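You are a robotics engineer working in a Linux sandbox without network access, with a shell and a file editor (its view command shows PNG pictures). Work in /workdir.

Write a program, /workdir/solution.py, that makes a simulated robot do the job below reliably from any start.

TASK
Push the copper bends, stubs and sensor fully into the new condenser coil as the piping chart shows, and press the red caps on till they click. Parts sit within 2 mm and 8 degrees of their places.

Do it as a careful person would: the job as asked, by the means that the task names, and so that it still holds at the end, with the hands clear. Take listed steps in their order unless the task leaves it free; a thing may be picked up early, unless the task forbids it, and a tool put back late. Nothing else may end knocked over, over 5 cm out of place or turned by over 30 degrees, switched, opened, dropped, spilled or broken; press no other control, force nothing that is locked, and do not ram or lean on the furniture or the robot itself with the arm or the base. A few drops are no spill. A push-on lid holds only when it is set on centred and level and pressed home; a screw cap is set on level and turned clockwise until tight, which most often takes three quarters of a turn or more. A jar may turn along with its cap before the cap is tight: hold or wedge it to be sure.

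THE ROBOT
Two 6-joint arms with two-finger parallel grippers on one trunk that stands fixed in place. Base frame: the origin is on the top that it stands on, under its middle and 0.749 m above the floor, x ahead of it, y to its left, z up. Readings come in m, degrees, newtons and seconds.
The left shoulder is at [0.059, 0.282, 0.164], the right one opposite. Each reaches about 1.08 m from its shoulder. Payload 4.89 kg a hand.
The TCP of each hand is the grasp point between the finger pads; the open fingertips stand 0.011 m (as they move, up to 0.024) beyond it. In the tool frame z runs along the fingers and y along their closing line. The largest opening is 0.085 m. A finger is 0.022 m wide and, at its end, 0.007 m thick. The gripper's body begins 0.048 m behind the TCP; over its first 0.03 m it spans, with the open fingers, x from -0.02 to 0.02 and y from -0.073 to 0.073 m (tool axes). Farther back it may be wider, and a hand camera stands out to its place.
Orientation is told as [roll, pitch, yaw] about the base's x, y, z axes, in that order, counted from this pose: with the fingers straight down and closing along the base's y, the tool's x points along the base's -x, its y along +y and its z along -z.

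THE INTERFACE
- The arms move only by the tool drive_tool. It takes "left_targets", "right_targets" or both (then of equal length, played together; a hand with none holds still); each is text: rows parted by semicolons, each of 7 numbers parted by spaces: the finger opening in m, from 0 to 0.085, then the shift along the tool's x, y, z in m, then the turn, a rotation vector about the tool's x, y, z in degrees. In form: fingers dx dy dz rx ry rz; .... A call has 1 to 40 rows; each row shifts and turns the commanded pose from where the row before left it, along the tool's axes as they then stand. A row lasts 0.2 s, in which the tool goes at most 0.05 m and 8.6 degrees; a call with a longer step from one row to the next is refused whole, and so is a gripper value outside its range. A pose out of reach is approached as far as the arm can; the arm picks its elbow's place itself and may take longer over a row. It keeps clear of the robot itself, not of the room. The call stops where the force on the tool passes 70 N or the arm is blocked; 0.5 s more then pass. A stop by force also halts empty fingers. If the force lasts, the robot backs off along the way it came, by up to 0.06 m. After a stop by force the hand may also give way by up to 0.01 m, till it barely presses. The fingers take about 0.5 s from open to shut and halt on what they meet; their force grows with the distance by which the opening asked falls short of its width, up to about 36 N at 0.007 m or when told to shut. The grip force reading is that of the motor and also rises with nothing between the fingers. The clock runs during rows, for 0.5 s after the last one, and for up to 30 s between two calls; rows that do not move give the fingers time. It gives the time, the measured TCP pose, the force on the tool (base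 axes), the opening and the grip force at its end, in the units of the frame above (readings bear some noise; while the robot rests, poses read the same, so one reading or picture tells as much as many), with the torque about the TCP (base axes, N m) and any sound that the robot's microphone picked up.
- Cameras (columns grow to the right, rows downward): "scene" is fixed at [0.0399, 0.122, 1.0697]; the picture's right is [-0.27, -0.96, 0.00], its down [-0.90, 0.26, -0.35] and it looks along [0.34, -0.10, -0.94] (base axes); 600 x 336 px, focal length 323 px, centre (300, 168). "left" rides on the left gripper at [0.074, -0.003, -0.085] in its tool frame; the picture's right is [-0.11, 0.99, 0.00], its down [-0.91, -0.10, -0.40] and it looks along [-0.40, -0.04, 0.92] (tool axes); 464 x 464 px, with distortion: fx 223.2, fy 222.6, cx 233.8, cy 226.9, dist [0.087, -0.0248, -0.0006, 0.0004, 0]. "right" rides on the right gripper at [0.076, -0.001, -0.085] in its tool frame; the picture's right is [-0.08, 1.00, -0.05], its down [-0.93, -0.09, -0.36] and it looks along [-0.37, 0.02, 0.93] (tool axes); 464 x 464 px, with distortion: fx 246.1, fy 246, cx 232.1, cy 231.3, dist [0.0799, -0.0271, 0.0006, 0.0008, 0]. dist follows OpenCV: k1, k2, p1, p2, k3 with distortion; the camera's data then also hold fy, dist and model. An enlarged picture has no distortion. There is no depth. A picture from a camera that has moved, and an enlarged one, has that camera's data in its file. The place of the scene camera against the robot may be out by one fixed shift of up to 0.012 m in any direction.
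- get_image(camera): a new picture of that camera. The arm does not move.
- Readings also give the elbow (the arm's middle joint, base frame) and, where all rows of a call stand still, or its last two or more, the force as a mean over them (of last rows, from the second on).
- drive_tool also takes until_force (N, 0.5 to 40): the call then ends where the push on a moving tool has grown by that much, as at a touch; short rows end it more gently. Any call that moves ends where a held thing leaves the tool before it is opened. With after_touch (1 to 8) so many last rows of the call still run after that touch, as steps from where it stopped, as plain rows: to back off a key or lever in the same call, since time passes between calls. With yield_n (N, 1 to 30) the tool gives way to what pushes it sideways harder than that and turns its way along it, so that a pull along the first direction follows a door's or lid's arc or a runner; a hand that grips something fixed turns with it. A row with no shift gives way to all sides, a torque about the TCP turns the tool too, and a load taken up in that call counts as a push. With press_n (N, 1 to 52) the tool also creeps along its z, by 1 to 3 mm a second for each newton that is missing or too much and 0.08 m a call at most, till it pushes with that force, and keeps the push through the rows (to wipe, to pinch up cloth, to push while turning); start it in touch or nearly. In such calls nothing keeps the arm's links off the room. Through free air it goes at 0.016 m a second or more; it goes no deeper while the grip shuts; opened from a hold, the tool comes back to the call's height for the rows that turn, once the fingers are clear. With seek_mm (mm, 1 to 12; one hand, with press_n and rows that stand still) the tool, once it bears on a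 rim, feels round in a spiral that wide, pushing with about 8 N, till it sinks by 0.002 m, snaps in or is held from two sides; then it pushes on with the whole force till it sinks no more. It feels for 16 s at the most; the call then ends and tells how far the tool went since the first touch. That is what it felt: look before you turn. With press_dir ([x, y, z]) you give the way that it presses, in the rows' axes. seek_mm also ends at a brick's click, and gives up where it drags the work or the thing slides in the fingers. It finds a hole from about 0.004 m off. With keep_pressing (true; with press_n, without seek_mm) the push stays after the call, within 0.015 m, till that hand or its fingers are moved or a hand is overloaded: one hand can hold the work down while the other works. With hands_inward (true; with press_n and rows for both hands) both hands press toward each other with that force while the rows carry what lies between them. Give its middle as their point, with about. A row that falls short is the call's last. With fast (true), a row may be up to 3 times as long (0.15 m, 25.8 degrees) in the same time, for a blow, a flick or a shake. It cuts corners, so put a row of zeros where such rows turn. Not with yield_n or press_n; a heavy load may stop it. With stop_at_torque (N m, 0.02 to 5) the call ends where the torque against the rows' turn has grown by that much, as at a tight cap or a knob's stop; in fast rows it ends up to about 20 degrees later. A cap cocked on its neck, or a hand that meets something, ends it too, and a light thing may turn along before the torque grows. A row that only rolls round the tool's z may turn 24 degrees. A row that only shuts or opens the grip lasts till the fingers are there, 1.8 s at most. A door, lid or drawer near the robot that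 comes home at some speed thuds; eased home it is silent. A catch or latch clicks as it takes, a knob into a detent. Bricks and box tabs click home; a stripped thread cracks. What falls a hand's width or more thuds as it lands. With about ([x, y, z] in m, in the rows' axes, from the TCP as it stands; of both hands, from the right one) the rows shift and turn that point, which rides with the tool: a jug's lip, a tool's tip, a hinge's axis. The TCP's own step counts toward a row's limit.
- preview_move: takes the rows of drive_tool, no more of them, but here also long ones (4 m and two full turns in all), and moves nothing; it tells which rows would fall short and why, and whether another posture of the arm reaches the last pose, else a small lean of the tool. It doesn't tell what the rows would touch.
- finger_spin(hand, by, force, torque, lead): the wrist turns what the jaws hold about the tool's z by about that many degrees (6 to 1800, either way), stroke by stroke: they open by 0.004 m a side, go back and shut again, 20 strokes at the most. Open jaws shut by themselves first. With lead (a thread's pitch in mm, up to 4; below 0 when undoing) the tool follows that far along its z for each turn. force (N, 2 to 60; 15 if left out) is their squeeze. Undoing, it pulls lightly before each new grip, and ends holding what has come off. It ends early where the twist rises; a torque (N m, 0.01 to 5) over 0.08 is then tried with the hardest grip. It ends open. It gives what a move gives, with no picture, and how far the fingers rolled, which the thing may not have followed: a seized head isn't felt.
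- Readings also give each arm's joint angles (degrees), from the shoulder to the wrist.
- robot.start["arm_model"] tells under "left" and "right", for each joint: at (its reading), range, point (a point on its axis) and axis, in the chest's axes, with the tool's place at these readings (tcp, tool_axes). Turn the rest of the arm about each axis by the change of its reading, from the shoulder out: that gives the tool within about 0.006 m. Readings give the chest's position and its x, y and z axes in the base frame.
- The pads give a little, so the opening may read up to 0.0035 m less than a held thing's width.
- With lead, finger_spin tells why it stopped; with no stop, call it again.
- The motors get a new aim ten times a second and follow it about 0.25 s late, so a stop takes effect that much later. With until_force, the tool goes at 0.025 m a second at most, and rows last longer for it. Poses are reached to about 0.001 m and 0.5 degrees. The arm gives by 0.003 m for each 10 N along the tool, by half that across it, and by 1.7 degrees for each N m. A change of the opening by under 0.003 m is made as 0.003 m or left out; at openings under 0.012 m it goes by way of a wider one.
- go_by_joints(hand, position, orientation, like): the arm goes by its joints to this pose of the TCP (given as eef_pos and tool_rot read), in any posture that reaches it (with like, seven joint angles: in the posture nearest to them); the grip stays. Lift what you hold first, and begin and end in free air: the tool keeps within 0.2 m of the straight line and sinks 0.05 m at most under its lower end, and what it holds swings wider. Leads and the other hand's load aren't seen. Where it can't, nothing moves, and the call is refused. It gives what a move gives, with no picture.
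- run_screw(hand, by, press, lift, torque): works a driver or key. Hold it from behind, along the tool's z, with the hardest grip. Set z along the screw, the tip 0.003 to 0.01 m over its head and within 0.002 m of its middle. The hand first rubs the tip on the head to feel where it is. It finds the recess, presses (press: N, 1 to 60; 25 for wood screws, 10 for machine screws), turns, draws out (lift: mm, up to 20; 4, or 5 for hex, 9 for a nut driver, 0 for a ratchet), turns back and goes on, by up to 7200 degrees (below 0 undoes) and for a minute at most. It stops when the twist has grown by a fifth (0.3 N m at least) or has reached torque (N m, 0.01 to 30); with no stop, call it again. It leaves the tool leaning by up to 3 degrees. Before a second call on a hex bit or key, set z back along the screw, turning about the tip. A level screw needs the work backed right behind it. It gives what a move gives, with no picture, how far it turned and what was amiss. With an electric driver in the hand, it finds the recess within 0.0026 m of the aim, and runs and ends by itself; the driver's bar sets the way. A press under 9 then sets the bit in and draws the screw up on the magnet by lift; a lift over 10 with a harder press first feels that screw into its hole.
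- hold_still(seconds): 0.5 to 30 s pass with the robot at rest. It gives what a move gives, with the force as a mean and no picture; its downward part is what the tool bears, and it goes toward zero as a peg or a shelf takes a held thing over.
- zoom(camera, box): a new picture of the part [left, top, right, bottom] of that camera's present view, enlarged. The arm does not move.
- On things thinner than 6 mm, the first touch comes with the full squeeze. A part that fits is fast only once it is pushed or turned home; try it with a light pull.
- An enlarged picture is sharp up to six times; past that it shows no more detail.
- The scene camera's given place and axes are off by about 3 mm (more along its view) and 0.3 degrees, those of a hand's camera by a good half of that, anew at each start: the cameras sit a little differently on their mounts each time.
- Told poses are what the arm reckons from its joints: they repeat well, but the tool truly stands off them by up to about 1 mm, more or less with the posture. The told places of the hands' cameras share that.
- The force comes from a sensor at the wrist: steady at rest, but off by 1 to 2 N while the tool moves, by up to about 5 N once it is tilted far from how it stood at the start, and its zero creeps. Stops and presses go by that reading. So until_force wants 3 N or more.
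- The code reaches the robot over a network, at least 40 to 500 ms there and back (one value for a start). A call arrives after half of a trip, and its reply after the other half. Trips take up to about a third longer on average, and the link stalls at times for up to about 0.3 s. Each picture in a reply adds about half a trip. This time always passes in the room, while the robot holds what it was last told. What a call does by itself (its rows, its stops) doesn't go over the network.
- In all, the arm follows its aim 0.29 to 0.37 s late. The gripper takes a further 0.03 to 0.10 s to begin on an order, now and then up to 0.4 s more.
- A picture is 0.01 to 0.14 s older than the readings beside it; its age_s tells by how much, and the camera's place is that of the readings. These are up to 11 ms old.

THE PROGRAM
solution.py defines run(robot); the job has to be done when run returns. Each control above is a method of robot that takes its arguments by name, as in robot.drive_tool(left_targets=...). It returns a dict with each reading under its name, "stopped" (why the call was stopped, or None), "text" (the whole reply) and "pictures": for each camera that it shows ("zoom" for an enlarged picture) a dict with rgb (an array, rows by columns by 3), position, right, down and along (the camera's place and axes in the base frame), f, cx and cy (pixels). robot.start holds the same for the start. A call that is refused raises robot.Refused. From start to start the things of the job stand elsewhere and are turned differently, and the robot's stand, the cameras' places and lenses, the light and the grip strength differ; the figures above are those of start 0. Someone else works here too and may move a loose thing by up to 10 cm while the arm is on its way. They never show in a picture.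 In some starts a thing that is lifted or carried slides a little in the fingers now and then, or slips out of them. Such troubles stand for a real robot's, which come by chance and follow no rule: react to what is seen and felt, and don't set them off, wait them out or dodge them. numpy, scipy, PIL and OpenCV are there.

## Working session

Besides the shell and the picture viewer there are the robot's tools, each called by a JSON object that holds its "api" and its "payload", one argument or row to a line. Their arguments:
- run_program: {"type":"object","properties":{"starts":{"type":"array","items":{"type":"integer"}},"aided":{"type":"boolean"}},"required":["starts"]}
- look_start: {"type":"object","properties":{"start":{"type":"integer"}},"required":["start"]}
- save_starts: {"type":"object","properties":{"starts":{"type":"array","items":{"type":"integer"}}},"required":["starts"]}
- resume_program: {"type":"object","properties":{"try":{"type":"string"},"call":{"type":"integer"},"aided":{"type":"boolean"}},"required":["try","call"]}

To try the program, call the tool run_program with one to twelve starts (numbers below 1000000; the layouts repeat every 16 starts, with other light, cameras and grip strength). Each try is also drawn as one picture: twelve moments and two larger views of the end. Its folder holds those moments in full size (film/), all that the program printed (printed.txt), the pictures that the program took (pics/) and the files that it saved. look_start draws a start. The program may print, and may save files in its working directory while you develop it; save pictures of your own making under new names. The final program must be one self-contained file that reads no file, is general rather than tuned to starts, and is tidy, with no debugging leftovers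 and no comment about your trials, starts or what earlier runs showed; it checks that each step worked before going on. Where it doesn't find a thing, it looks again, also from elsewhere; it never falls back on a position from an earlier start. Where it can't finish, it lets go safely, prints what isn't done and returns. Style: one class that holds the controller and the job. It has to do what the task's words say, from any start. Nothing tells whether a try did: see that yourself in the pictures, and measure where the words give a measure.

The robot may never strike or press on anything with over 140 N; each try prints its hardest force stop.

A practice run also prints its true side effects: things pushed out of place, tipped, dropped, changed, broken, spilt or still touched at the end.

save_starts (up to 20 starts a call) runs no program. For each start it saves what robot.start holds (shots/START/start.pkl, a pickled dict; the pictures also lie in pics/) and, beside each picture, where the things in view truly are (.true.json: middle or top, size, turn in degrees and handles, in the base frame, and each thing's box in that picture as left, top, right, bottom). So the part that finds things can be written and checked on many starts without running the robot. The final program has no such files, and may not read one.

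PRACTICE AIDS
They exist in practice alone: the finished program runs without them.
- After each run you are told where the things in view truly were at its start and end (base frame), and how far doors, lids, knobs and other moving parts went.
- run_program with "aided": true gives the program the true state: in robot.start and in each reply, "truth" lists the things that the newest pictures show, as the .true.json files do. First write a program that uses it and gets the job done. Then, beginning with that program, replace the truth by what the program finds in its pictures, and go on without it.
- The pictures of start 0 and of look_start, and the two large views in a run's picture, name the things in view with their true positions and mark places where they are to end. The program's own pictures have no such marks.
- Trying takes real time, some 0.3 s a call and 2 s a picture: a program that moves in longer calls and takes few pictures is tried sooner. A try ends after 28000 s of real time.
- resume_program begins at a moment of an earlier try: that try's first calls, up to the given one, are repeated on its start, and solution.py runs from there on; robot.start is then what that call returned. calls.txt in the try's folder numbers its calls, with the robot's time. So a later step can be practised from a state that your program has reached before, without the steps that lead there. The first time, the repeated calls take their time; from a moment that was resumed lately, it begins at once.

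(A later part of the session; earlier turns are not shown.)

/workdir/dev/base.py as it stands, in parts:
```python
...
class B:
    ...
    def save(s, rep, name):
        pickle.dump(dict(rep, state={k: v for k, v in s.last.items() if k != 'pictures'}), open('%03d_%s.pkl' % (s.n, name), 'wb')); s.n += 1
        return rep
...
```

{"api": "run_program", "payload": {
  "starts": [143,144,145,146,147,148,149,150,151,152,153,154]
}}

```text
start 143: the program ran to its end; ended at 1110 s after 613 calls; force stops 0; side effects: none; picture: runs/068_start143/film.png
truly, at the start (base frame, m): short return bend middle [0.2, 0.138, 0.017], turned 37.0 degrees; short return bend middle [0.459, 0.2, 0.017], turned -146.0 degrees; short return bend middle [0.206, 0.429, 0.017], turned 18.0 degrees; short return bend middle [0.495, 0.267, 0.017], turned -148.0 degrees; short return bend middle [0.308, -0.419, 0.017], turned 37.0 degrees; short return bend middle [0.248, -0.324, 0.017], turned -29.0 degrees; short return bend middle [0.373, -0.423, 0.017], turned 155.0 degrees; short return bend middle [0.563, -0.36, 0.017], turned -179.0 degrees; tall crossover bend middle [0.346, 0.32, 0.033], turned -84.0 degrees; collared gas stub middle [0.209, 0.277, 0.023], turned 172.0 degrees; tall crossover bend middle [0.414, -0.286, 0.033], turned -84.0 degrees; necked liquid stub middle [0.445, -0.382, 0.02], turned -38.0 degrees; collared gas stub middle [0.459, -0.037, 0.023], turned -59.0 degrees; blue coil sensor middle [0.491, 0.128, 0.019], turned 26.0 degrees; red dust cap middle [0.252, 0.03, 0.006], turned 109.0 degrees; red dust cap middle [0.436, 0.011, 0.006], turned -62.0 degrees
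truly, at the end (base frame, m): short return bend middle [0.332, 0.043, 0.104], turned 36.0 degrees; short return bend middle [0.327, 0.09, 0.104], turned 156.0 degrees; short return bend middle [0.317, 0.184, 0.104], turned -24.0 degrees; short return bend middle [0.307, 0.143, 0.104], turned 96.0 degrees; short return bend middle [0.344, -0.066, 0.104], turned -24.0 degrees; short return bend middle [0.355, -0.159, 0.104], turned -23.0 degrees; short return bend middle [0.364, -0.119, 0.104], turned 96.0 degrees; short return bend middle [0.339, -0.019, 0.104], turned -144.0 degrees; tall crossover bend middle [0.327, 0.09, 0.112], turned 66.0 degrees; tall crossover bend middle [0.344, -0.066, 0.112], turned 66.0 degrees; red dust cap middle [0.334, 0.146, 0.132], turned 84.0 degrees; red dust cap middle [0.337, -0.122, 0.132], turned -56.0 degrees; black test plug middle [0.358, 0.503, 0.004], turned 137.0 degrees; brown test plug middle [0.336, 0.721, 0.004], turned 124.0 degrees; blue test plug middle [0.231, 0.644, 0.004], turned 90.0 degrees; red test plug middle [0.22, 0.522, 0.004], turned 138.0 degrees
Setback: the cap is no longer where it was
All parts are pressed home.

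start 144: the program ran to its end; ended at 1786 s after 770 calls; force stops 0; side effects: none; picture: runs/068_start144/film.png
truly, at the start (base frame, m): short return bend middle [0.48, 0.374, 0.01], turned -121.0 degrees; short return bend middle [0.541, 0.283, 0.01], turned 82.0 degrees; short return bend middle [0.208, 0.332, 0.01], turned 121.0 degrees; short return bend middle [0.413, 0.41, 0.01], turned 75.0 degrees; short return bend middle [0.439, -0.16, 0.01], turned -117.0 degrees; short return bend middle [0.436, -0.428, 0.01], turned -75.0 degrees; short return bend middle [0.482, -0.335, 0.01], turned 116.0 degrees; tall crossover bend middle [0.374, 0.302, 0.026], turned -93.0 degrees; collared gas stub middle [0.444, 0.158, 0.017], turned -113.0 degrees; tall crossover bend middle [0.353, -0.319, 0.026], turned -92.0 degrees; collared gas stub middle [0.343, -0.43, 0.017], turned -91.0 degrees; blue coil sensor middle [0.379, 0.061, 0.012], turned 63.0 degrees; red dust cap middle [0.239, -0.09, 0.0], turned -61.0 degrees; red dust cap middle [0.446, -0.279, 0.0], turned 8.0 degrees; piping chart middle [0.584, -0.048, 0.122], turned -93.0 degrees
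truly, at the end (base frame, m): short return bend middle [0.325, 0.158, 0.096], turned 148.0 degrees; short return bend middle [0.31, 0.12, 0.096], turned 88.0 degrees; short return bend middle [0.32, 0.019, 0.096], turned -152.0 degrees; short return bend middle [0.321, 0.065, 0.096], turned -32.0 degrees; short return bend middle [0.313, -0.183, 0.096], turned 148.0 degrees; short return bend middle [0.328, -0.145, 0.096], turned 88.0 degrees; short return bend middle [0.318, -0.044, 0.096], turned -152.0 degrees; short return bend middle [0.317, -0.09, 0.096], turned 148.0 degrees; tall crossover bend middle [0.322, 0.065, 0.105], turned -122.0 degrees; collared gas stub middle [0.337, 0.119, 0.103], turned -113.0 degrees; tall crossover bend middle [0.317, -0.09, 0.105], turned -122.0 degrees; collared gas stub middle [0.301, -0.144, 0.103], turned -91.0 degrees; red dust cap middle [0.301, -0.144, 0.124], turned -75.0 degrees; red dust cap middle [0.337, 0.119, 0.124], turned 9.0 degrees; black test plug middle [0.39, 0.512, -0.002], turned 100.0 degrees; blue test plug middle [0.281, 0.601, -0.002], turned 52.0 degrees
Setback: the short bend has slipped
Setback: the short bend is no longer where it was
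All parts are pressed home.

start 145: the program ran to its end; ended at 1099 s after 584 calls; force stops 0; side effects: none; picture: runs/068_start145/film.png
truly, at the start (base frame, m): short return bend middle [0.618, 0.343, 0.018], turned -126.0 degrees; short return bend middle [0.228, 0.119, 0.018], turned -139.0 degrees; short return bend middle [0.314, 0.387, 0.018], turned -147.0 degrees; short return bend middle [0.214, 0.259, 0.018], turned 117.0 degrees; short return bend middle [0.291, -0.227, 0.018], turned 114.0 degrees; short return bend middle [0.443, -0.431, 0.018], turned -47.0 degrees; short return bend middle [0.584, -0.284, 0.018], turned 115.0 degrees; short return bend middle [0.658, -0.35, 0.018], turned 78.0 degrees; tall crossover bend middle [0.38, 0.276, 0.033], turned -85.0 degrees; necked liquid stub middle [0.431, 0.051, 0.021], turned 1.0 degrees; collared gas stub middle [0.545, 0.274, 0.024], turned 130.0 degrees; tall crossover bend middle [0.431, -0.332, 0.033], turned -85.0 degrees; necked liquid stub middle [0.617, -0.375, 0.021], turned -52.0 degrees; collared gas stub middle [0.464, -0.055, 0.024], turned -107.0 degrees; red dust cap middle [0.296, -0.116, 0.008], turned 91.0 degrees; red dust cap middle [0.457, 0.083, 0.008], turned -62.0 degrees
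truly, at the end (base frame, m): short return bend middle [0.356, 0.043, 0.101], turned 155.0 degrees; short return bend middle [0.36, -0.002, 0.101], turned -145.0 degrees; short return bend middle [0.349, 0.132, 0.101], turned 155.0 degrees; short return bend middle [0.339, 0.094, 0.101], turned 95.0 degrees; short return bend middle [0.376, -0.195, 0.101], turned 155.0 degrees; short return bend middle [0.386, -0.157, 0.101], turned -85.0 degrees; short return bend middle [0.365, -0.062, 0.101], turned -145.0 degrees; short return bend middle [0.369, -0.106, 0.101], turned -25.0 degrees; tall crossover bend middle [0.356, 0.043, 0.109], turned 65.0 degrees; necked liquid stub middle [0.375, -0.023, 0.104], turned 98.0 degrees; collared gas stub middle [0.365, 0.096, 0.107], turned 153.0 degrees; tall crossover bend middle [0.369, -0.106, 0.109], turned 65.0 degrees; necked liquid stub middle [0.35, -0.04, 0.104], turned -13.0 degrees; collared gas stub middle [0.36, -0.159, 0.107], turned -99.0 degrees; blue coil sensor middle [0.322, -0.036, 0.09], turned 58.0 degrees; red dust cap middle [0.36, -0.159, 0.128], turned 97.0 degrees
All parts are pressed home.

start 146: the program ran to its end; ended at 1212 s after 667 calls; force stops 0; side effects: none; picture: runs/068_start146/film.png
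truly, at the start (base frame, m): short return bend middle [0.223, 0.166, 0.015], turned 36.0 degrees; short return bend middle [0.361, 0.354, 0.015], turned -13.0 degrees; short return bend middle [0.409, 0.16, 0.015], turned -44.0 degrees; short return bend middle [0.412, 0.014, 0.019], turned -141.0 degrees; short return bend middle [0.276, 0.025, 0.015], turned 100.0 degrees; short return bend middle [0.592, -0.289, 0.015], turned -74.0 degrees; short return bend middle [0.432, -0.421, 0.015], turned -49.0 degrees; short return bend middle [0.505, -0.163, 0.015], turned 136.0 degrees; tall crossover bend middle [0.384, 0.274, 0.03], turned -87.0 degrees; necked liquid stub middle [0.466, 0.382, 0.018], turned -95.0 degrees; collared gas stub middle [0.467, -0.071, 0.021], turned 51.0 degrees; tall crossover bend middle [0.414, -0.335, 0.03], turned -87.0 degrees; necked liquid stub middle [0.515, -0.045, 0.018], turned -103.0 degrees; collared gas stub middle [0.514, -0.284, 0.021], turned 109.0 degrees; red dust cap middle [0.28, 0.369, 0.005], turned -121.0 degrees; red dust cap middle [0.252, -0.309, 0.005], turned -125.0 degrees
truly, at the end (base frame, m): short return bend middle [0.335, 0.097, 0.1], turned -87.0 degrees; short return bend middle [0.347, 0.135, 0.1], turned -27.0 degrees; short return bend middle [0.351, 0.044, 0.1], turned -27.0 degrees; short return bend middle [0.357, -0.063, 0.1], turned -147.0 degrees; short return bend middle [0.354, -0.002, 0.1], turned -147.0 degrees; short return bend middle [0.375, -0.162, 0.1], turned -87.0 degrees; short return bend middle [0.364, -0.2, 0.1], turned -27.0 degrees; short return bend middle [0.359, -0.109, 0.1], turned 153.0 degrees; tall crossover bend middle [0.351, 0.044, 0.108], turned 63.0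 degrees; tall crossover bend middle [0.359, -0.109, 0.108], turned 63.0 degrees; collared gas stub middle [0.349, -0.163, 0.106], turned 112.0 degrees; red dust cap middle [0.362, 0.098, 0.127], turned 119.0 degrees; red dust cap middle [0.349, -0.163, 0.127], turned -113.0 degrees; blue test plug middle [0.356, 0.532, 0.003], turned 108.0 degrees; brown test plug middle [0.324, 0.687, 0.003], turned 125.0 degrees; black test plug middle [0.385, 0.459, 0.003], turned 151.0 degrees
Setback: the cap has slipped
All parts are pressed home.

start 147: the program ran to its end; ended at 3085 s after 1375 calls; force stops 0; side effects: none; picture: runs/068_start147/film.png
truly, at the start (base frame, m): short return bend middle [0.457, 0.25, 0.012], turned -68.0 degrees; short return bend middle [0.247, -0.002, 0.012], turned -75.0 degrees; short return bend middle [0.429, -0.023, 0.012], turned -111.0 degrees; short return bend middle [0.563, 0.105, 0.012], turned -26.0 degrees; short return bend middle [0.238, -0.089, 0.012], turned -62.0 degrees; short return bend middle [0.424, -0.199, 0.012], turned -122.0 degrees; short return bend middle [0.441, -0.297, 0.012], turned -159.0 degrees; short return bend middle [0.562, -0.503, 0.012], turned -155.0 degrees; tall crossover bend middle [0.403, 0.141, 0.029], turned -95.0 degrees; collared gas stub middle [0.44, -0.127, 0.019], turned -156.0 degrees; tall crossover bend middle [0.351, -0.466, 0.029], turned -95.0 degrees; necked liquid stub middle [0.201, -0.256, 0.016], turned 70.0 degrees; collared gas stub middle [0.238, -0.299, 0.019], turned -110.0 degrees; blue coil sensor middle [0.496, -0.092, 0.014], turned -180.0 degrees; red dust cap middle [0.504, 0.046, 0.002], turned -63.0 degrees; red dust cap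 middle [0.194, -0.396, 0.002], turned 22.0 degrees
truly, at the end (base frame, m): short return bend middle [0.347, 0.014, 0.1], turned -35.0 degrees; short return bend middle [0.331, -0.024, 0.1], turned 85.0 degrees; short return bend middle [0.335, -0.128, 0.1], turned -155.0 degrees; short return bend middle [0.34, -0.08, 0.1], turned -35.0 degrees; short return bend middle [0.33, -0.19, 0.1], turned 25.0 degrees; short return bend middle [0.326, -0.237, 0.1], turned 145.0 degrees; short return bend middle [0.335, -0.293, 0.1], turned -95.0 degrees; short return bend middle [0.318, -0.331, 0.1], turned 145.0 degrees; tall crossover bend middle [0.34, -0.08, 0.108], turned -125.0 degrees; necked liquid stub middle [0.347, -0.152, 0.104], turned 91.0 degrees; collared gas stub middle [0.308, -0.291, 0.106], turned -161.0 degrees; tall crossover bend middle [0.326, -0.237, 0.108], turned -125.0 degrees; necked liquid stub middle [0.319, -0.165, 0.104], turned 89.0 degrees; blue coil sensor middle [0.29, -0.156, 0.088], turned -15.0 degrees; red dust cap middle [0.358, -0.026, 0.128], turned -67.0 degrees; red dust cap middle [0.308, -0.291, 0.128], turned -178.0 degrees
Setback: the short bend has slipped
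Setback: the short bend has slipped
Setback: the fingers met something on their way to the short bend
Setback: the fingers met something on their way to the short bend
Setback: the fingers met something on their way to the short bend
Setback: what looked like a sensor is none on a closer look
Setback: the necked stub is gone on a closer look
Setback: what looked like a necked stub is none on a closer look
Setback: what looked like a cap is none on a closer look
Setback: the necked stub is gone on a closer look
Setback: what looked like a sensor is none on a closer look
Setback: the necked stub is gone on a closer look
Setback: what looked like a cap is none on a closer look
Setback: the necked stub is gone on a closer look
Setback: what looked like a cap is none on a closer look
Setback: what looked like a sensor is none on a closer look
Setback: the necked stub is gone on a closer look
Setback: the necked stub has slipped
Setback: the sensor has slipped
Setback: the fingers met something on their way to the short bend
Setback: the fingers met something on their way to the short bend
All parts are pressed home.

start 148: the program ran to its end; ended at 1228 s after 631 calls; force stops 1, the hardest at 70 N; side effects: none; picture: runs/068_start148/film.png
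truly, at the start (base frame, m): short return bend middle [0.34, 0.39, 0.012], turned 124.0 degrees; short return bend middle [0.217, 0.176, -0.001], turned 99.0 degrees; short return bend middle [0.221, 0.237, 0.012], turned -62.0 degrees; short return bend middle [0.395, 0.061, 0.012], turned -9.0 degrees; short return bend middle [0.409, -0.035, 0.012], turned 88.0 degrees; short return bend middle [0.399, -0.414, 0.012], turned -131.0 degrees; short return bend middle [0.357, -0.024, 0.012], turned -75.0 degrees; short return bend middle [0.139, -0.291, 0.012], turned -130.0 degrees; tall crossover bend middle [0.355, 0.285, 0.027], turned -95.0 degrees; collared gas stub middle [0.445, 0.127, 0.018], turned -36.0 degrees; tall crossover bend middle [0.304, -0.323, 0.027], turned -95.0 degrees; necked liquid stub middle [0.238, -0.443, 0.015], turned -111.0 degrees; collared gas stub middle [0.187, -0.049, 0.018], turned -29.0 degrees; blue coil sensor middle [0.359, -0.135, 0.014], turned -81.0 degrees; red dust cap middle [0.359, -0.172, 0.002], turned -64.0 degrees; red dust cap middle [0.45, -0.245, 0.002], turned -27.0 degrees
truly, at the end (base frame, m): short return bend middle [0.3, 0.149, 0.095], turned 145.0 degrees; short return bend middle [0.284, -0.045, 0.095], turned -155.0 degrees; short return bend middle [0.293, 0.06, 0.095], turned -35.0 degrees; short return bend middle [0.285, 0.113, 0.095], turned 85.0 degrees; short return bend middle [0.289, 0.015, 0.095], turned 25.0 degrees; short return bend middle [0.289, -0.144, 0.095], turned -95.0 degrees; short return bend middle [0.28, -0.09, 0.095], turned -35.0 degrees; short return bend middle [0.273, -0.179, 0.095], turned 145.0 degrees; tall crossover bend middle [0.293, 0.06, 0.103], turned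 -125.0 degrees; collared gas stub middle [0.31, 0.111, 0.101], turned -43.0 degrees; tall crossover bend middle [0.28, -0.09, 0.103], turned -125.0 degrees; collared gas stub middle [0.263, -0.141, 0.101], turned 52.0 degrees; red dust cap middle [0.31, 0.111, 0.122], turned 154.0 degrees; red dust cap middle [0.263, -0.141, 0.122], turned -33.0 degrees; brown test plug middle [0.359, 0.644, 0.0], turned 115.0 degrees; blue test plug middle [0.315, 0.607, 0.0], turned 130.0 degrees
Setback: the left hand has no clear way
Setback: what looked like a necked stub is none on a closer look
All parts are pressed home.

start 149: the program ran to its end; ended at 1232 s after 665 calls; force stops 0; side effects: none; picture: runs/068_start149/film.png
truly, at the start (base frame, m): short return bend middle [0.461, 0.008, 0.019], turned -64.0 degrees; short return bend middle [0.358, 0.323, 0.019], turned -152.0 degrees; short return bend middle [0.188, -0.043, 0.019], turned 149.0 degrees; short return bend middle [0.45, -0.103, 0.019], turned 99.0 degrees; short return bend middle [0.406, -0.179, 0.019], turned -131.0 degrees; short return bend middle [0.46, -0.357, 0.019], turned -128.0 degrees; short return bend middle [0.222, -0.145, 0.006], turned -69.0 degrees; short return bend middle [0.178, -0.323, 0.019], turned 78.0 degrees; tall crossover bend middle [0.37, 0.217, 0.035], turned -92.0 degrees; necked liquid stub middle [0.239, 0.282, 0.022], turned 9.0 degrees; collared gas stub middle [0.276, 0.072, 0.033], turned 10.0 degrees; tall crossover bend middle [0.341, -0.387, 0.035], turned -94.0 degrees; collared gas stub middle [0.289, -0.527, 0.025], turned 110.0 degrees; red dust cap middle [0.252, -0.033, 0.009], turned 0.0 degrees; red dust cap middle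 [0.259, -0.314, 0.009], turned 152.0 degrees; piping chart middle [0.585, -0.189, 0.123], turned -92.0 degrees
truly, at the end (base frame, m): short return bend middle [0.319, 0.073, 0.105], turned -33.0 degrees; short return bend middle [0.304, 0.035, 0.105], turned -93.0 degrees; short return bend middle [0.302, -0.269, 0.105], turned 147.0 degrees; short return bend middle [0.312, -0.067, 0.105], turned -153.0 degrees; short return bend middle [0.307, -0.176, 0.105], turned 147.0 degrees; short return bend middle [0.318, -0.231, 0.105], turned -93.0 degrees; short return bend middle [0.315, -0.02, 0.105], turned -33.0 degrees; short return bend middle [0.309, -0.129, 0.105], turned 27.0 degrees; tall crossover bend middle [0.315, -0.02, 0.114], turned -123.0 degrees; necked liquid stub middle [0.325, -0.091, 0.109], turned 19.0 degrees; tall crossover bend middle [0.307, -0.176, 0.114], turned -123.0 degrees; necked liquid stub middle [0.297, -0.105, 0.109], turned 18.0 degrees; collared gas stub middle [0.291, -0.23, 0.112], turned 97.0 degrees; blue coil sensor middle [0.268, -0.096, 0.094], turned 27.0 degrees; red dust cap middle [0.331, 0.033, 0.133], turned 0.0 degrees; red dust cap middle [0.291, -0.23, 0.133], turned -136.0 degrees
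Setback: the fingers missed the cap
All parts are pressed home.

start 150: the program ran to its end; ended at 1477 s after 792 calls; force stops 0; side effects: none; picture: runs/068_start150/film.png
truly, at the start (base frame, m): short return bend middle [0.233, 0.184, 0.011], turned -9.0 degrees; short return bend middle [0.392, 0.039, 0.016], turned 5.0 degrees; short return bend middle [0.467, 0.147, 0.011], turned -46.0 degrees; short return bend middle [0.372, 0.373, 0.011], turned -131.0 degrees; short return bend middle [0.194, -0.246, 0.011], turned 135.0 degrees; short return bend middle [0.173, -0.29, 0.011], turned -171.0 degrees; short return bend middle [0.42, -0.464, 0.011], turned -21.0 degrees; short return bend middle [0.268, -0.454, 0.011], turned 66.0 degrees; tall crossover bend middle [0.402, 0.258, 0.027], turned -97.0 degrees; necked liquid stub middle [0.581, 0.222, 0.015], turned -174.0 degrees; collared gas stub middle [0.511, 0.304, 0.018], turned -23.0 degrees; tall crossover bend middle [0.33, -0.347, 0.027], turned -97.0 degrees; collared gas stub middle [0.4, -0.186, 0.018], turned -5.0 degrees; blue coil sensor middle [0.438, 0.0, 0.013], turned 82.0 degrees; red dust cap middle [0.259, 0.144, 0.002], turned -154.0 degrees; red dust cap middle [0.475, 0.008, 0.002], turned -128.0 degrees
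truly, at the end (base frame, m): short return bend middle [0.325, 0.09, 0.096], turned 83.0 degrees; short return bend middle [0.327, -0.009, 0.096], turned 23.0 degrees; short return bend middle [0.332, 0.036, 0.096], turned -37.0 degrees; short return bend middle [0.343, 0.126, 0.096], turned 143.0 degrees; short return bend middle [0.303, -0.205, 0.096], turned 143.0 degrees; short return bend middle [0.314, -0.115, 0.096], turned 143.0 degrees; short return bend middle [0.321, -0.169, 0.096], turned 83.0 degrees; short return bend middle [0.319, -0.07, 0.096], turned 23.0 degrees; tall crossover bend middle [0.332, 0.036, 0.104], turned -127.0 degrees; tall crossover bend middle [0.314, -0.115, 0.104], turned -127.0 degrees; blue coil sensor middle [0.283, -0.035, 0.084], turned 73.0 degrees; red dust cap middle [0.352, 0.087, 0.123], turned -162.0 degrees; red dust cap middle [0.295, -0.166, 0.123], turned -127.0 degrees; blue test plug middle [0.389, 0.576, 0.0], turned 81.0 degrees; yellow test plug middle [0.334, 0.568, 0.0], turned 54.0 degrees; black test plug middle [0.425, 0.494, 0.0], turned 140.0 degrees
Setback: the short bend has slipped
Setback: the necked stub has slipped
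Setback: the fingers missed the necked stub
Setback: the necked stub has slipped
All parts are pressed home.

start 151: the program ran to its end; ended at 1129 s after 615 calls; force stops 1, the hardest at 70 N; side effects: none; picture: runs/068_start151/film.png
truly, at the start (base frame, m): short return bend middle [0.306, 0.325, 0.016], turned 92.0 degrees; short return bend middle [0.554, 0.252, 0.016], turned -22.0 degrees; short return bend middle [0.246, 0.168, 0.016], turned 103.0 degrees; short return bend middle [0.25, -0.021, 0.016], turned 36.0 degrees; short return bend middle [0.272, -0.513, 0.016], turned -47.0 degrees; short return bend middle [0.409, -0.196, 0.004], turned -47.0 degrees; short return bend middle [0.419, -0.298, 0.016], turned -13.0 degrees; short return bend middle [0.499, -0.454, 0.016], turned 145.0 degrees; tall crossover bend middle [0.403, 0.209, 0.031], turned -94.0 degrees; necked liquid stub middle [0.454, 0.071, 0.019], turned -156.0 degrees; collared gas stub middle [0.248, 0.041, 0.022], turned -107.0 degrees; tall crossover bend middle [0.364, -0.4, 0.031], turned -94.0 degrees; necked liquid stub middle [0.422, -0.129, 0.019], turned 55.0 degrees; collared gas stub middle [0.254, -0.207, 0.022], turned 167.0 degrees; blue coil sensor middle [0.43, -0.013, 0.018], turned 110.0 degrees; red dust cap middle [0.484, 0.116, 0.006], turned -25.0 degrees
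truly, at the end (base frame, m): short return bend middle [0.351, 0.071, 0.099], turned 146.0 degrees; short return bend middle [0.336, 0.035, 0.099], turned 86.0 degrees; short return bend middle [0.345, -0.018, 0.099], turned 146.0 degrees; short return bend middle [0.33, -0.256, 0.099], turned -34.0 degrees; short return bend middle [0.345, -0.22, 0.099], turned 86.0 degrees; short return bend middle [0.342, -0.063, 0.099], turned -154.0 degrees; short return bend middle [0.338, -0.123, 0.099], turned 26.0 degrees; short return bend middle [0.336, -0.167, 0.099], turned 146.0 degrees; tall crossover bend middle [0.345, -0.018, 0.107], turned -124.0 degrees; necked liquid stub middle [0.354, -0.086, 0.102], turned 137.0 degrees; tall crossover bend middle [0.336, -0.167, 0.107], turned -124.0 degrees; necked liquid stub middle [0.327, -0.099, 0.102], turned 97.0 degrees; collared gas stub middle [0.32, -0.219, 0.105], turned 161.0 degrees; blue coil sensor middle [0.3, -0.091, 0.088], turned 74.0 degrees; red dust cap middle [0.362, 0.033, 0.126], turned -20.0 degrees; red dust cap middle [0.32, -0.219, 0.126], turned 121.0 degrees
All parts are pressed home.

start 152: the program ran to its end; ended at 1361 s after 681 calls; force stops 0; side effects: none; picture: runs/068_start152/film.png
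truly, at the start (base frame, m): short return bend middle [0.603, 0.191, 0.018], turned 136.0 degrees; short return bend middle [0.438, -0.114, 0.018], turned -90.0 degrees; short return bend middle [0.518, 0.232, 0.018], turned 101.0 degrees; short return bend middle [0.246, 0.286, 0.018], turned -105.0 degrees; short return bend middle [0.276, -0.482, 0.018], turned -87.0 degrees; short return bend middle [0.323, -0.477, 0.018], turned -35.0 degrees; short return bend middle [0.498, -0.395, 0.018], turned -130.0 degrees; short return bend middle [0.409, -0.483, 0.018], turned 66.0 degrees; tall crossover bend middle [0.405, 0.241, 0.034], turned -93.0 degrees; necked liquid stub middle [0.433, -0.045, 0.021], turned -62.0 degrees; collared gas stub middle [0.471, -0.141, 0.024], turned -110.0 degrees; necked liquid stub middle [0.479, -0.243, 0.021], turned -125.0 degrees; collared gas stub middle [0.418, -0.226, 0.024], turned -65.0 degrees; blue coil sensor middle [0.25, 0.016, 0.02], turned 58.0 degrees; red dust cap middle [0.571, 0.309, 0.008], turned -55.0 degrees; red dust cap middle [0.439, 0.017, 0.008], turned -71.0 degrees
truly, at the end (base frame, m): short return bend middle [0.348, 0.017, 0.105], turned 147.0 degrees; short return bend middle [0.334, -0.233, 0.105], turned -33.0 degrees; short return bend middle [0.338, 0.073, 0.105], turned -93.0 degrees; short return bend middle [0.354, 0.111, 0.105], turned 147.0 degrees; short return bend middle [0.339, -0.139, 0.105], turned -33.0 degrees; short return bend middle [0.342, -0.092, 0.105], turned 27.0 degrees; short return bend middle [0.345, -0.03, 0.105], turned 27.0 degrees; short return bend middle [0.35, -0.195, 0.105], turned 87.0 degrees; tall crossover bend middle [0.348, 0.017, 0.113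], turned -123.0 degrees; necked liquid stub middle [0.33, -0.068, 0.108], turned -121.0 degrees; collared gas stub middle [0.365, 0.071, 0.111], turned -153.0 degrees; tall crossover bend middle [0.339, -0.139, 0.113], turned -123.0 degrees; necked liquid stub middle [0.358, -0.054, 0.108], turned -101.0 degrees; collared gas stub middle [0.323, -0.193, 0.111], turned -71.0 degrees; blue coil sensor middle [0.302, -0.059, 0.093], turned 51.0 degrees; red dust cap middle [0.365, 0.071, 0.133], turned -57.0 degrees
Setback: the short bend has slipped
Setback: the collared stub has slipped
All parts are pressed home.

start 153: the program ran to its end; ended at 1319 s after 594 calls; force stops 0; side effects: none; picture: runs/068_start153/film.png
truly, at the start (base frame, m): short return bend middle [0.469, -0.039, 0.015], turned -47.0 degrees; short return bend middle [0.66, 0.095, 0.015], turned 73.0 degrees; short return bend middle [0.205, -0.071, 0.015], turned 167.0 degrees; short return bend middle [0.307, 0.266, 0.015], turned -135.0 degrees; short return bend middle [0.456, -0.253, 0.015], turned -35.0 degrees; short return bend middle [0.482, -0.311, 0.015], turned -10.0 degrees; short return bend middle [0.323, -0.557, 0.015], turned -3.0 degrees; short return bend middle [0.244, -0.293, 0.015], turned -158.0 degrees; tall crossover bend middle [0.415, 0.155, 0.031], turned -93.0 degrees; necked liquid stub middle [0.468, 0.223, 0.018], turned 7.0 degrees; collared gas stub middle [0.504, -0.112, 0.021], turned -179.0 degrees; tall crossover bend middle [0.381, -0.454, 0.031], turned -93.0 degrees; necked liquid stub middle [0.454, -0.178, 0.018], turned -93.0 degrees; collared gas stub middle [0.33, -0.448, 0.029], turned -17.0 degrees; blue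 coil sensor middle [0.413, -0.137, 0.017], turned 176.0 degrees; red dust cap middle [0.447, -0.099, 0.005], turned -128.0 degrees
truly, at the end (base frame, m): short return bend middle [0.345, -0.314, 0.1], turned -33.0 degrees; short return bend middle [0.348, -0.017, 0.1], turned 87.0 degrees; short return bend middle [0.359, -0.071, 0.1], turned 147.0 degrees; short return bend middle [0.364, 0.021, 0.1], turned 147.0 degrees; short return bend middle [0.356, -0.116, 0.1], turned 27.0 degrees; short return bend middle [0.35, -0.223, 0.1], turned -33.0 degrees; short return bend middle [0.361, -0.277, 0.1], turned 87.0 degrees; short return bend middle [0.353, -0.177, 0.1], turned -153.0 degrees; tall crossover bend middle [0.359, -0.07, 0.108], turned -123.0 degrees; necked liquid stub middle [0.368, -0.14, 0.103], turned -59.0 degrees; collared gas stub middle [0.334, -0.276, 0.106], turned 176.0 degrees; tall crossover bend middle [0.35, -0.223, 0.108], turned -123.0 degrees; necked liquid stub middle [0.341, -0.154, 0.103], turned -65.0 degrees; blue coil sensor middle [0.313, -0.145, 0.088], turned 171.0 degrees; red dust cap middle [0.334, -0.276, 0.127], turned 95.0 degrees; red dust cap middle [0.375, -0.018, 0.127], turned -165.0 degrees
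Setback: the right hand has no clear way
All parts are pressed home.

start 154: the program ran to its end; ended at 1481 s after 644 calls; force stops 0; side effects: none; picture: runs/068_start154/film.png
truly, at the start (base frame, m): short return bend middle [0.451, 0.28, 0.014], turned 93.0 degrees; short return bend middle [0.508, 0.159, 0.014], turned -53.0 degrees; short return bend middle [0.35, 0.272, 0.014], turned -65.0 degrees; short return bend middle [0.422, -0.036, 0.014], turned -13.0 degrees; short return bend middle [0.228, -0.192, 0.014], turned -154.0 degrees; short return bend middle [0.455, -0.209, 0.014], turned -118.0 degrees; short return bend middle [0.385, -0.295, 0.001], turned 84.0 degrees; short return bend middle [0.175, -0.539, 0.014], turned -141.0 degrees; tall crossover bend middle [0.394, 0.162, 0.03], turned -94.0 degrees; necked liquid stub middle [0.414, 0.256, 0.017], turned -122.0 degrees; collared gas stub middle [0.465, 0.03, 0.02], turned -80.0 degrees; tall crossover bend middle [0.348, -0.453, 0.03], turned -94.0 degrees; necked liquid stub middle [0.427, -0.28, 0.017], turned 42.0 degrees; collared gas stub middle [0.319, -0.572, 0.02], turned 23.0 degrees; blue coil sensor middle [0.225, -0.042, 0.016], turned 146.0 degrees; red dust cap middle [0.221, -0.271, 0.004], turned 121.0 degrees
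truly, at the end (base frame, m): short return bend middle [0.332, -0.068, 0.099], turned 146.0 degrees; short return bend middle [0.323, -0.014, 0.099], turned 86.0 degrees; short return bend middle [0.339, 0.023, 0.099], turned -34.0 degrees; short return bend middle [0.314, -0.314, 0.099], turned 146.0 degrees; short return bend middle [0.321, -0.222, 0.099], turned 146.0 degrees; short return bend middle [0.33, -0.277, 0.099], turned -94.0 degrees; short return bend middle [0.328, -0.115, 0.099], turned 26.0 degrees; short return bend middle [0.324, -0.176, 0.099], turned 26.0 degrees; tall crossover bend middle [0.332, -0.068, 0.107], turned -124.0 degrees; necked liquid stub middle [0.34, -0.138, 0.103], turned -102.0 degrees; collared gas stub middle [0.349, -0.016, 0.106], turned -86.0 degrees; tall crossover bend middle [0.321, -0.222, 0.107], turned -124.0 degrees; necked liquid stub middle [0.313, -0.152, 0.103], turned -25.0 degrees; collared gas stub middle [0.304, -0.274, 0.106], turned 20.0 degrees; blue coil sensor middle [0.285, -0.143, 0.088], turned 142.0 degrees; red dust cap middle [0.349, -0.016, 0.127], turned -157.0 degrees
All parts are pressed home.
```

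```bash
cd /workdir && ls runs/068_start143 runs/068_start143/film && python3 -c "
from PIL import Image; import glob
for f in sorted(glob.glob('runs/068_start143/film/*'))[-4:]: print(f, Image.open(f).size if f.endswith(('png','jpg')) else '')"; cat dev/fin.py | head -30
```

```text
runs/068_start143:
calls.txt
film
film.png
pics
printed.txt
solution.py

runs/068_start143/film:
00_0s.png
01_46s.png
02_83s.png
03_108s.png
04_183s.png
05_255s.png
06_359s.png
07_496s.png
08_691s.png
09_813s.png
10_951s.png
11_1110s.png
runs/068_start143/film/08_691s.png (640, 400)
runs/068_start143/film/09_813s.png (640, 400)
runs/068_start143/film/10_951s.png (640, 400)
runs/068_start143/film/11_1110s.png (640, 400)
import re,glob,sys,numpy as np
A={}
for f in sorted(glob.glob('../runs/'+sys.argv[1]+'*/log.txt')):
    for l in open(f):
        m=re.match(r'FINAL (\w+) .*?\[([^\]]*)\] (\d+)',l)
        if m: A.setdefault(m[1],[]).append([*map(float,m[2].split()),float(m[3])])
for k,v in A.items(): v=np.array(v); print(k,len(v),'xy max %.1f'%np.hypot(v[:,0],v[:,1]).max(),'z',np.percentile(v[:,2],[0,50,100]),'tilt max',v[:,3].max())
```

View /workdir/runs/068_start147/film.png

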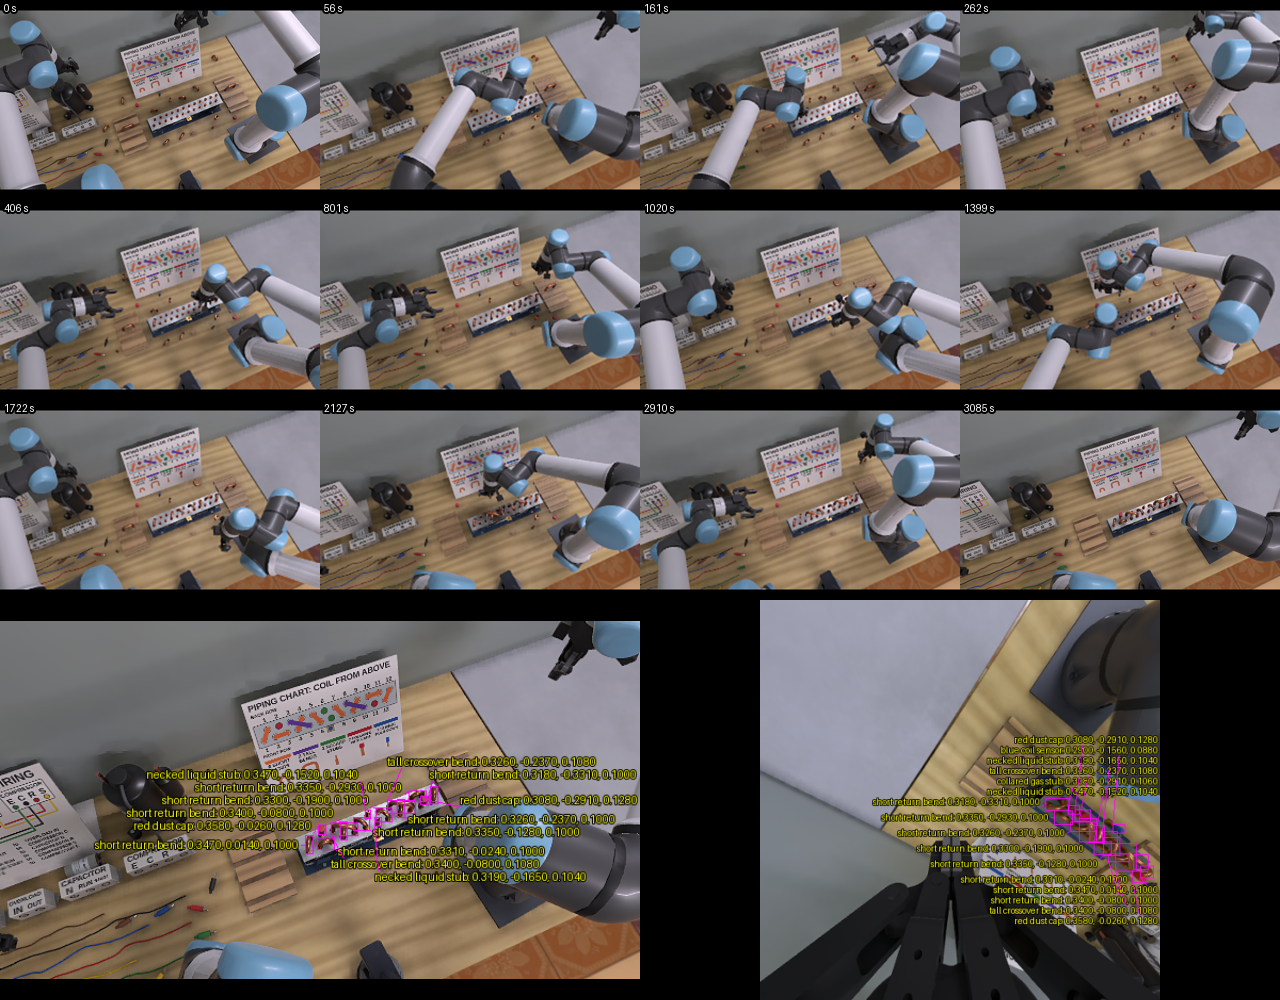

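```bash
cd /workdir && python3 - <<'EOF'
import glob, json, numpy as np
from PIL import Image, ImageDraw
S = [143, 144, 145, 146, 148, 150, 152, 154]
W = Image.new('RGB', (1280, 1600))
for i, s in enumerate(S):
    im = Image.open(sorted(glob.glob(f'runs/068_start{s}/film/*'))[-1]).convert('RGB')
    ImageDraw.Draw(im).text((5, 5), str(s), fill='yellow'); W.paste(im, (i % 2 * 640, i // 2 * 400))
W.save('/tmp/ends068.png')
EOF
```

```text
(no output)
```

View /tmp/ends068.png

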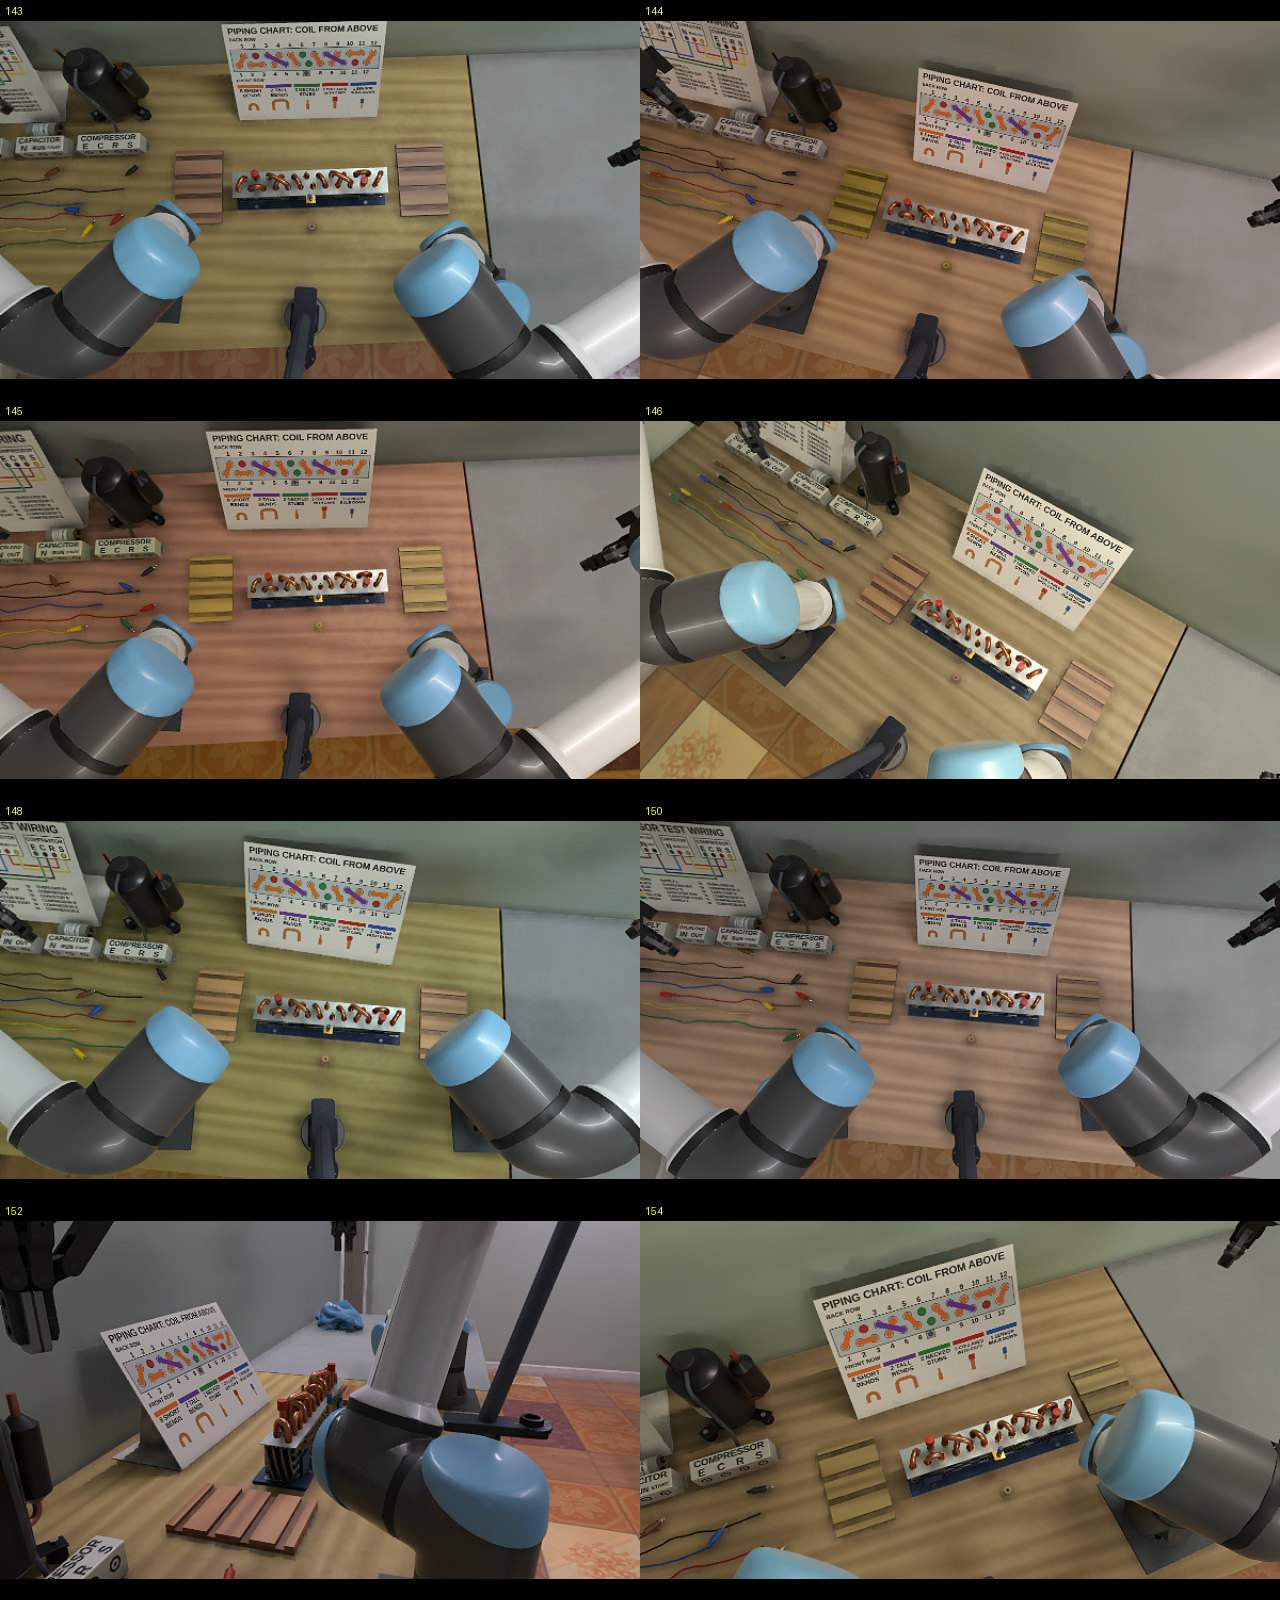

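```bash
cd /workdir && cmp solution.py runs/068_start154/solution.py && echo "solution.py is the tested file"; grep -c "^class " solution.py; grep -niE "start [0-9]|trial|debug|earlier run|todo" solution.py; for k in "has slipped" "fingers missed" "met something" "no longer where" "no clear way" "closer look"; do echo "$k: $(cat runs/068_*/printed.txt | grep -c "$k") in $(grep -l "$k" runs/068_*/printed.txt | sed 's/.*start//; s/\/.*//' | tr '\n' ' ')"; done; grep -l "All parts are pressed home" runs/068_*/printed.txt | wc -l
```

```text
solution.py is the tested file
1
941:        def misses(trial, edges):
942:            points = self.rim_points(trial, trial[5])[0]
943:            trim = pose(trial[6:9], trial[9:])
946:            return np.r_[0.3 * np.arcsinh(np.concatenate(off) / 0.5), (trial - prior) / spread]
1175:                out = np.array([(project(view, apply(trial, points)) * normals).sum(1) for trial in nudged])
has slipped: 11 in 144 146 147 150 152 
fingers missed: 2 in 149 150 
met something: 5 in 147 
no longer where: 2 in 143 144 
no clear way: 2 in 148 153 
closer look: 13 in 147 148 
12
```

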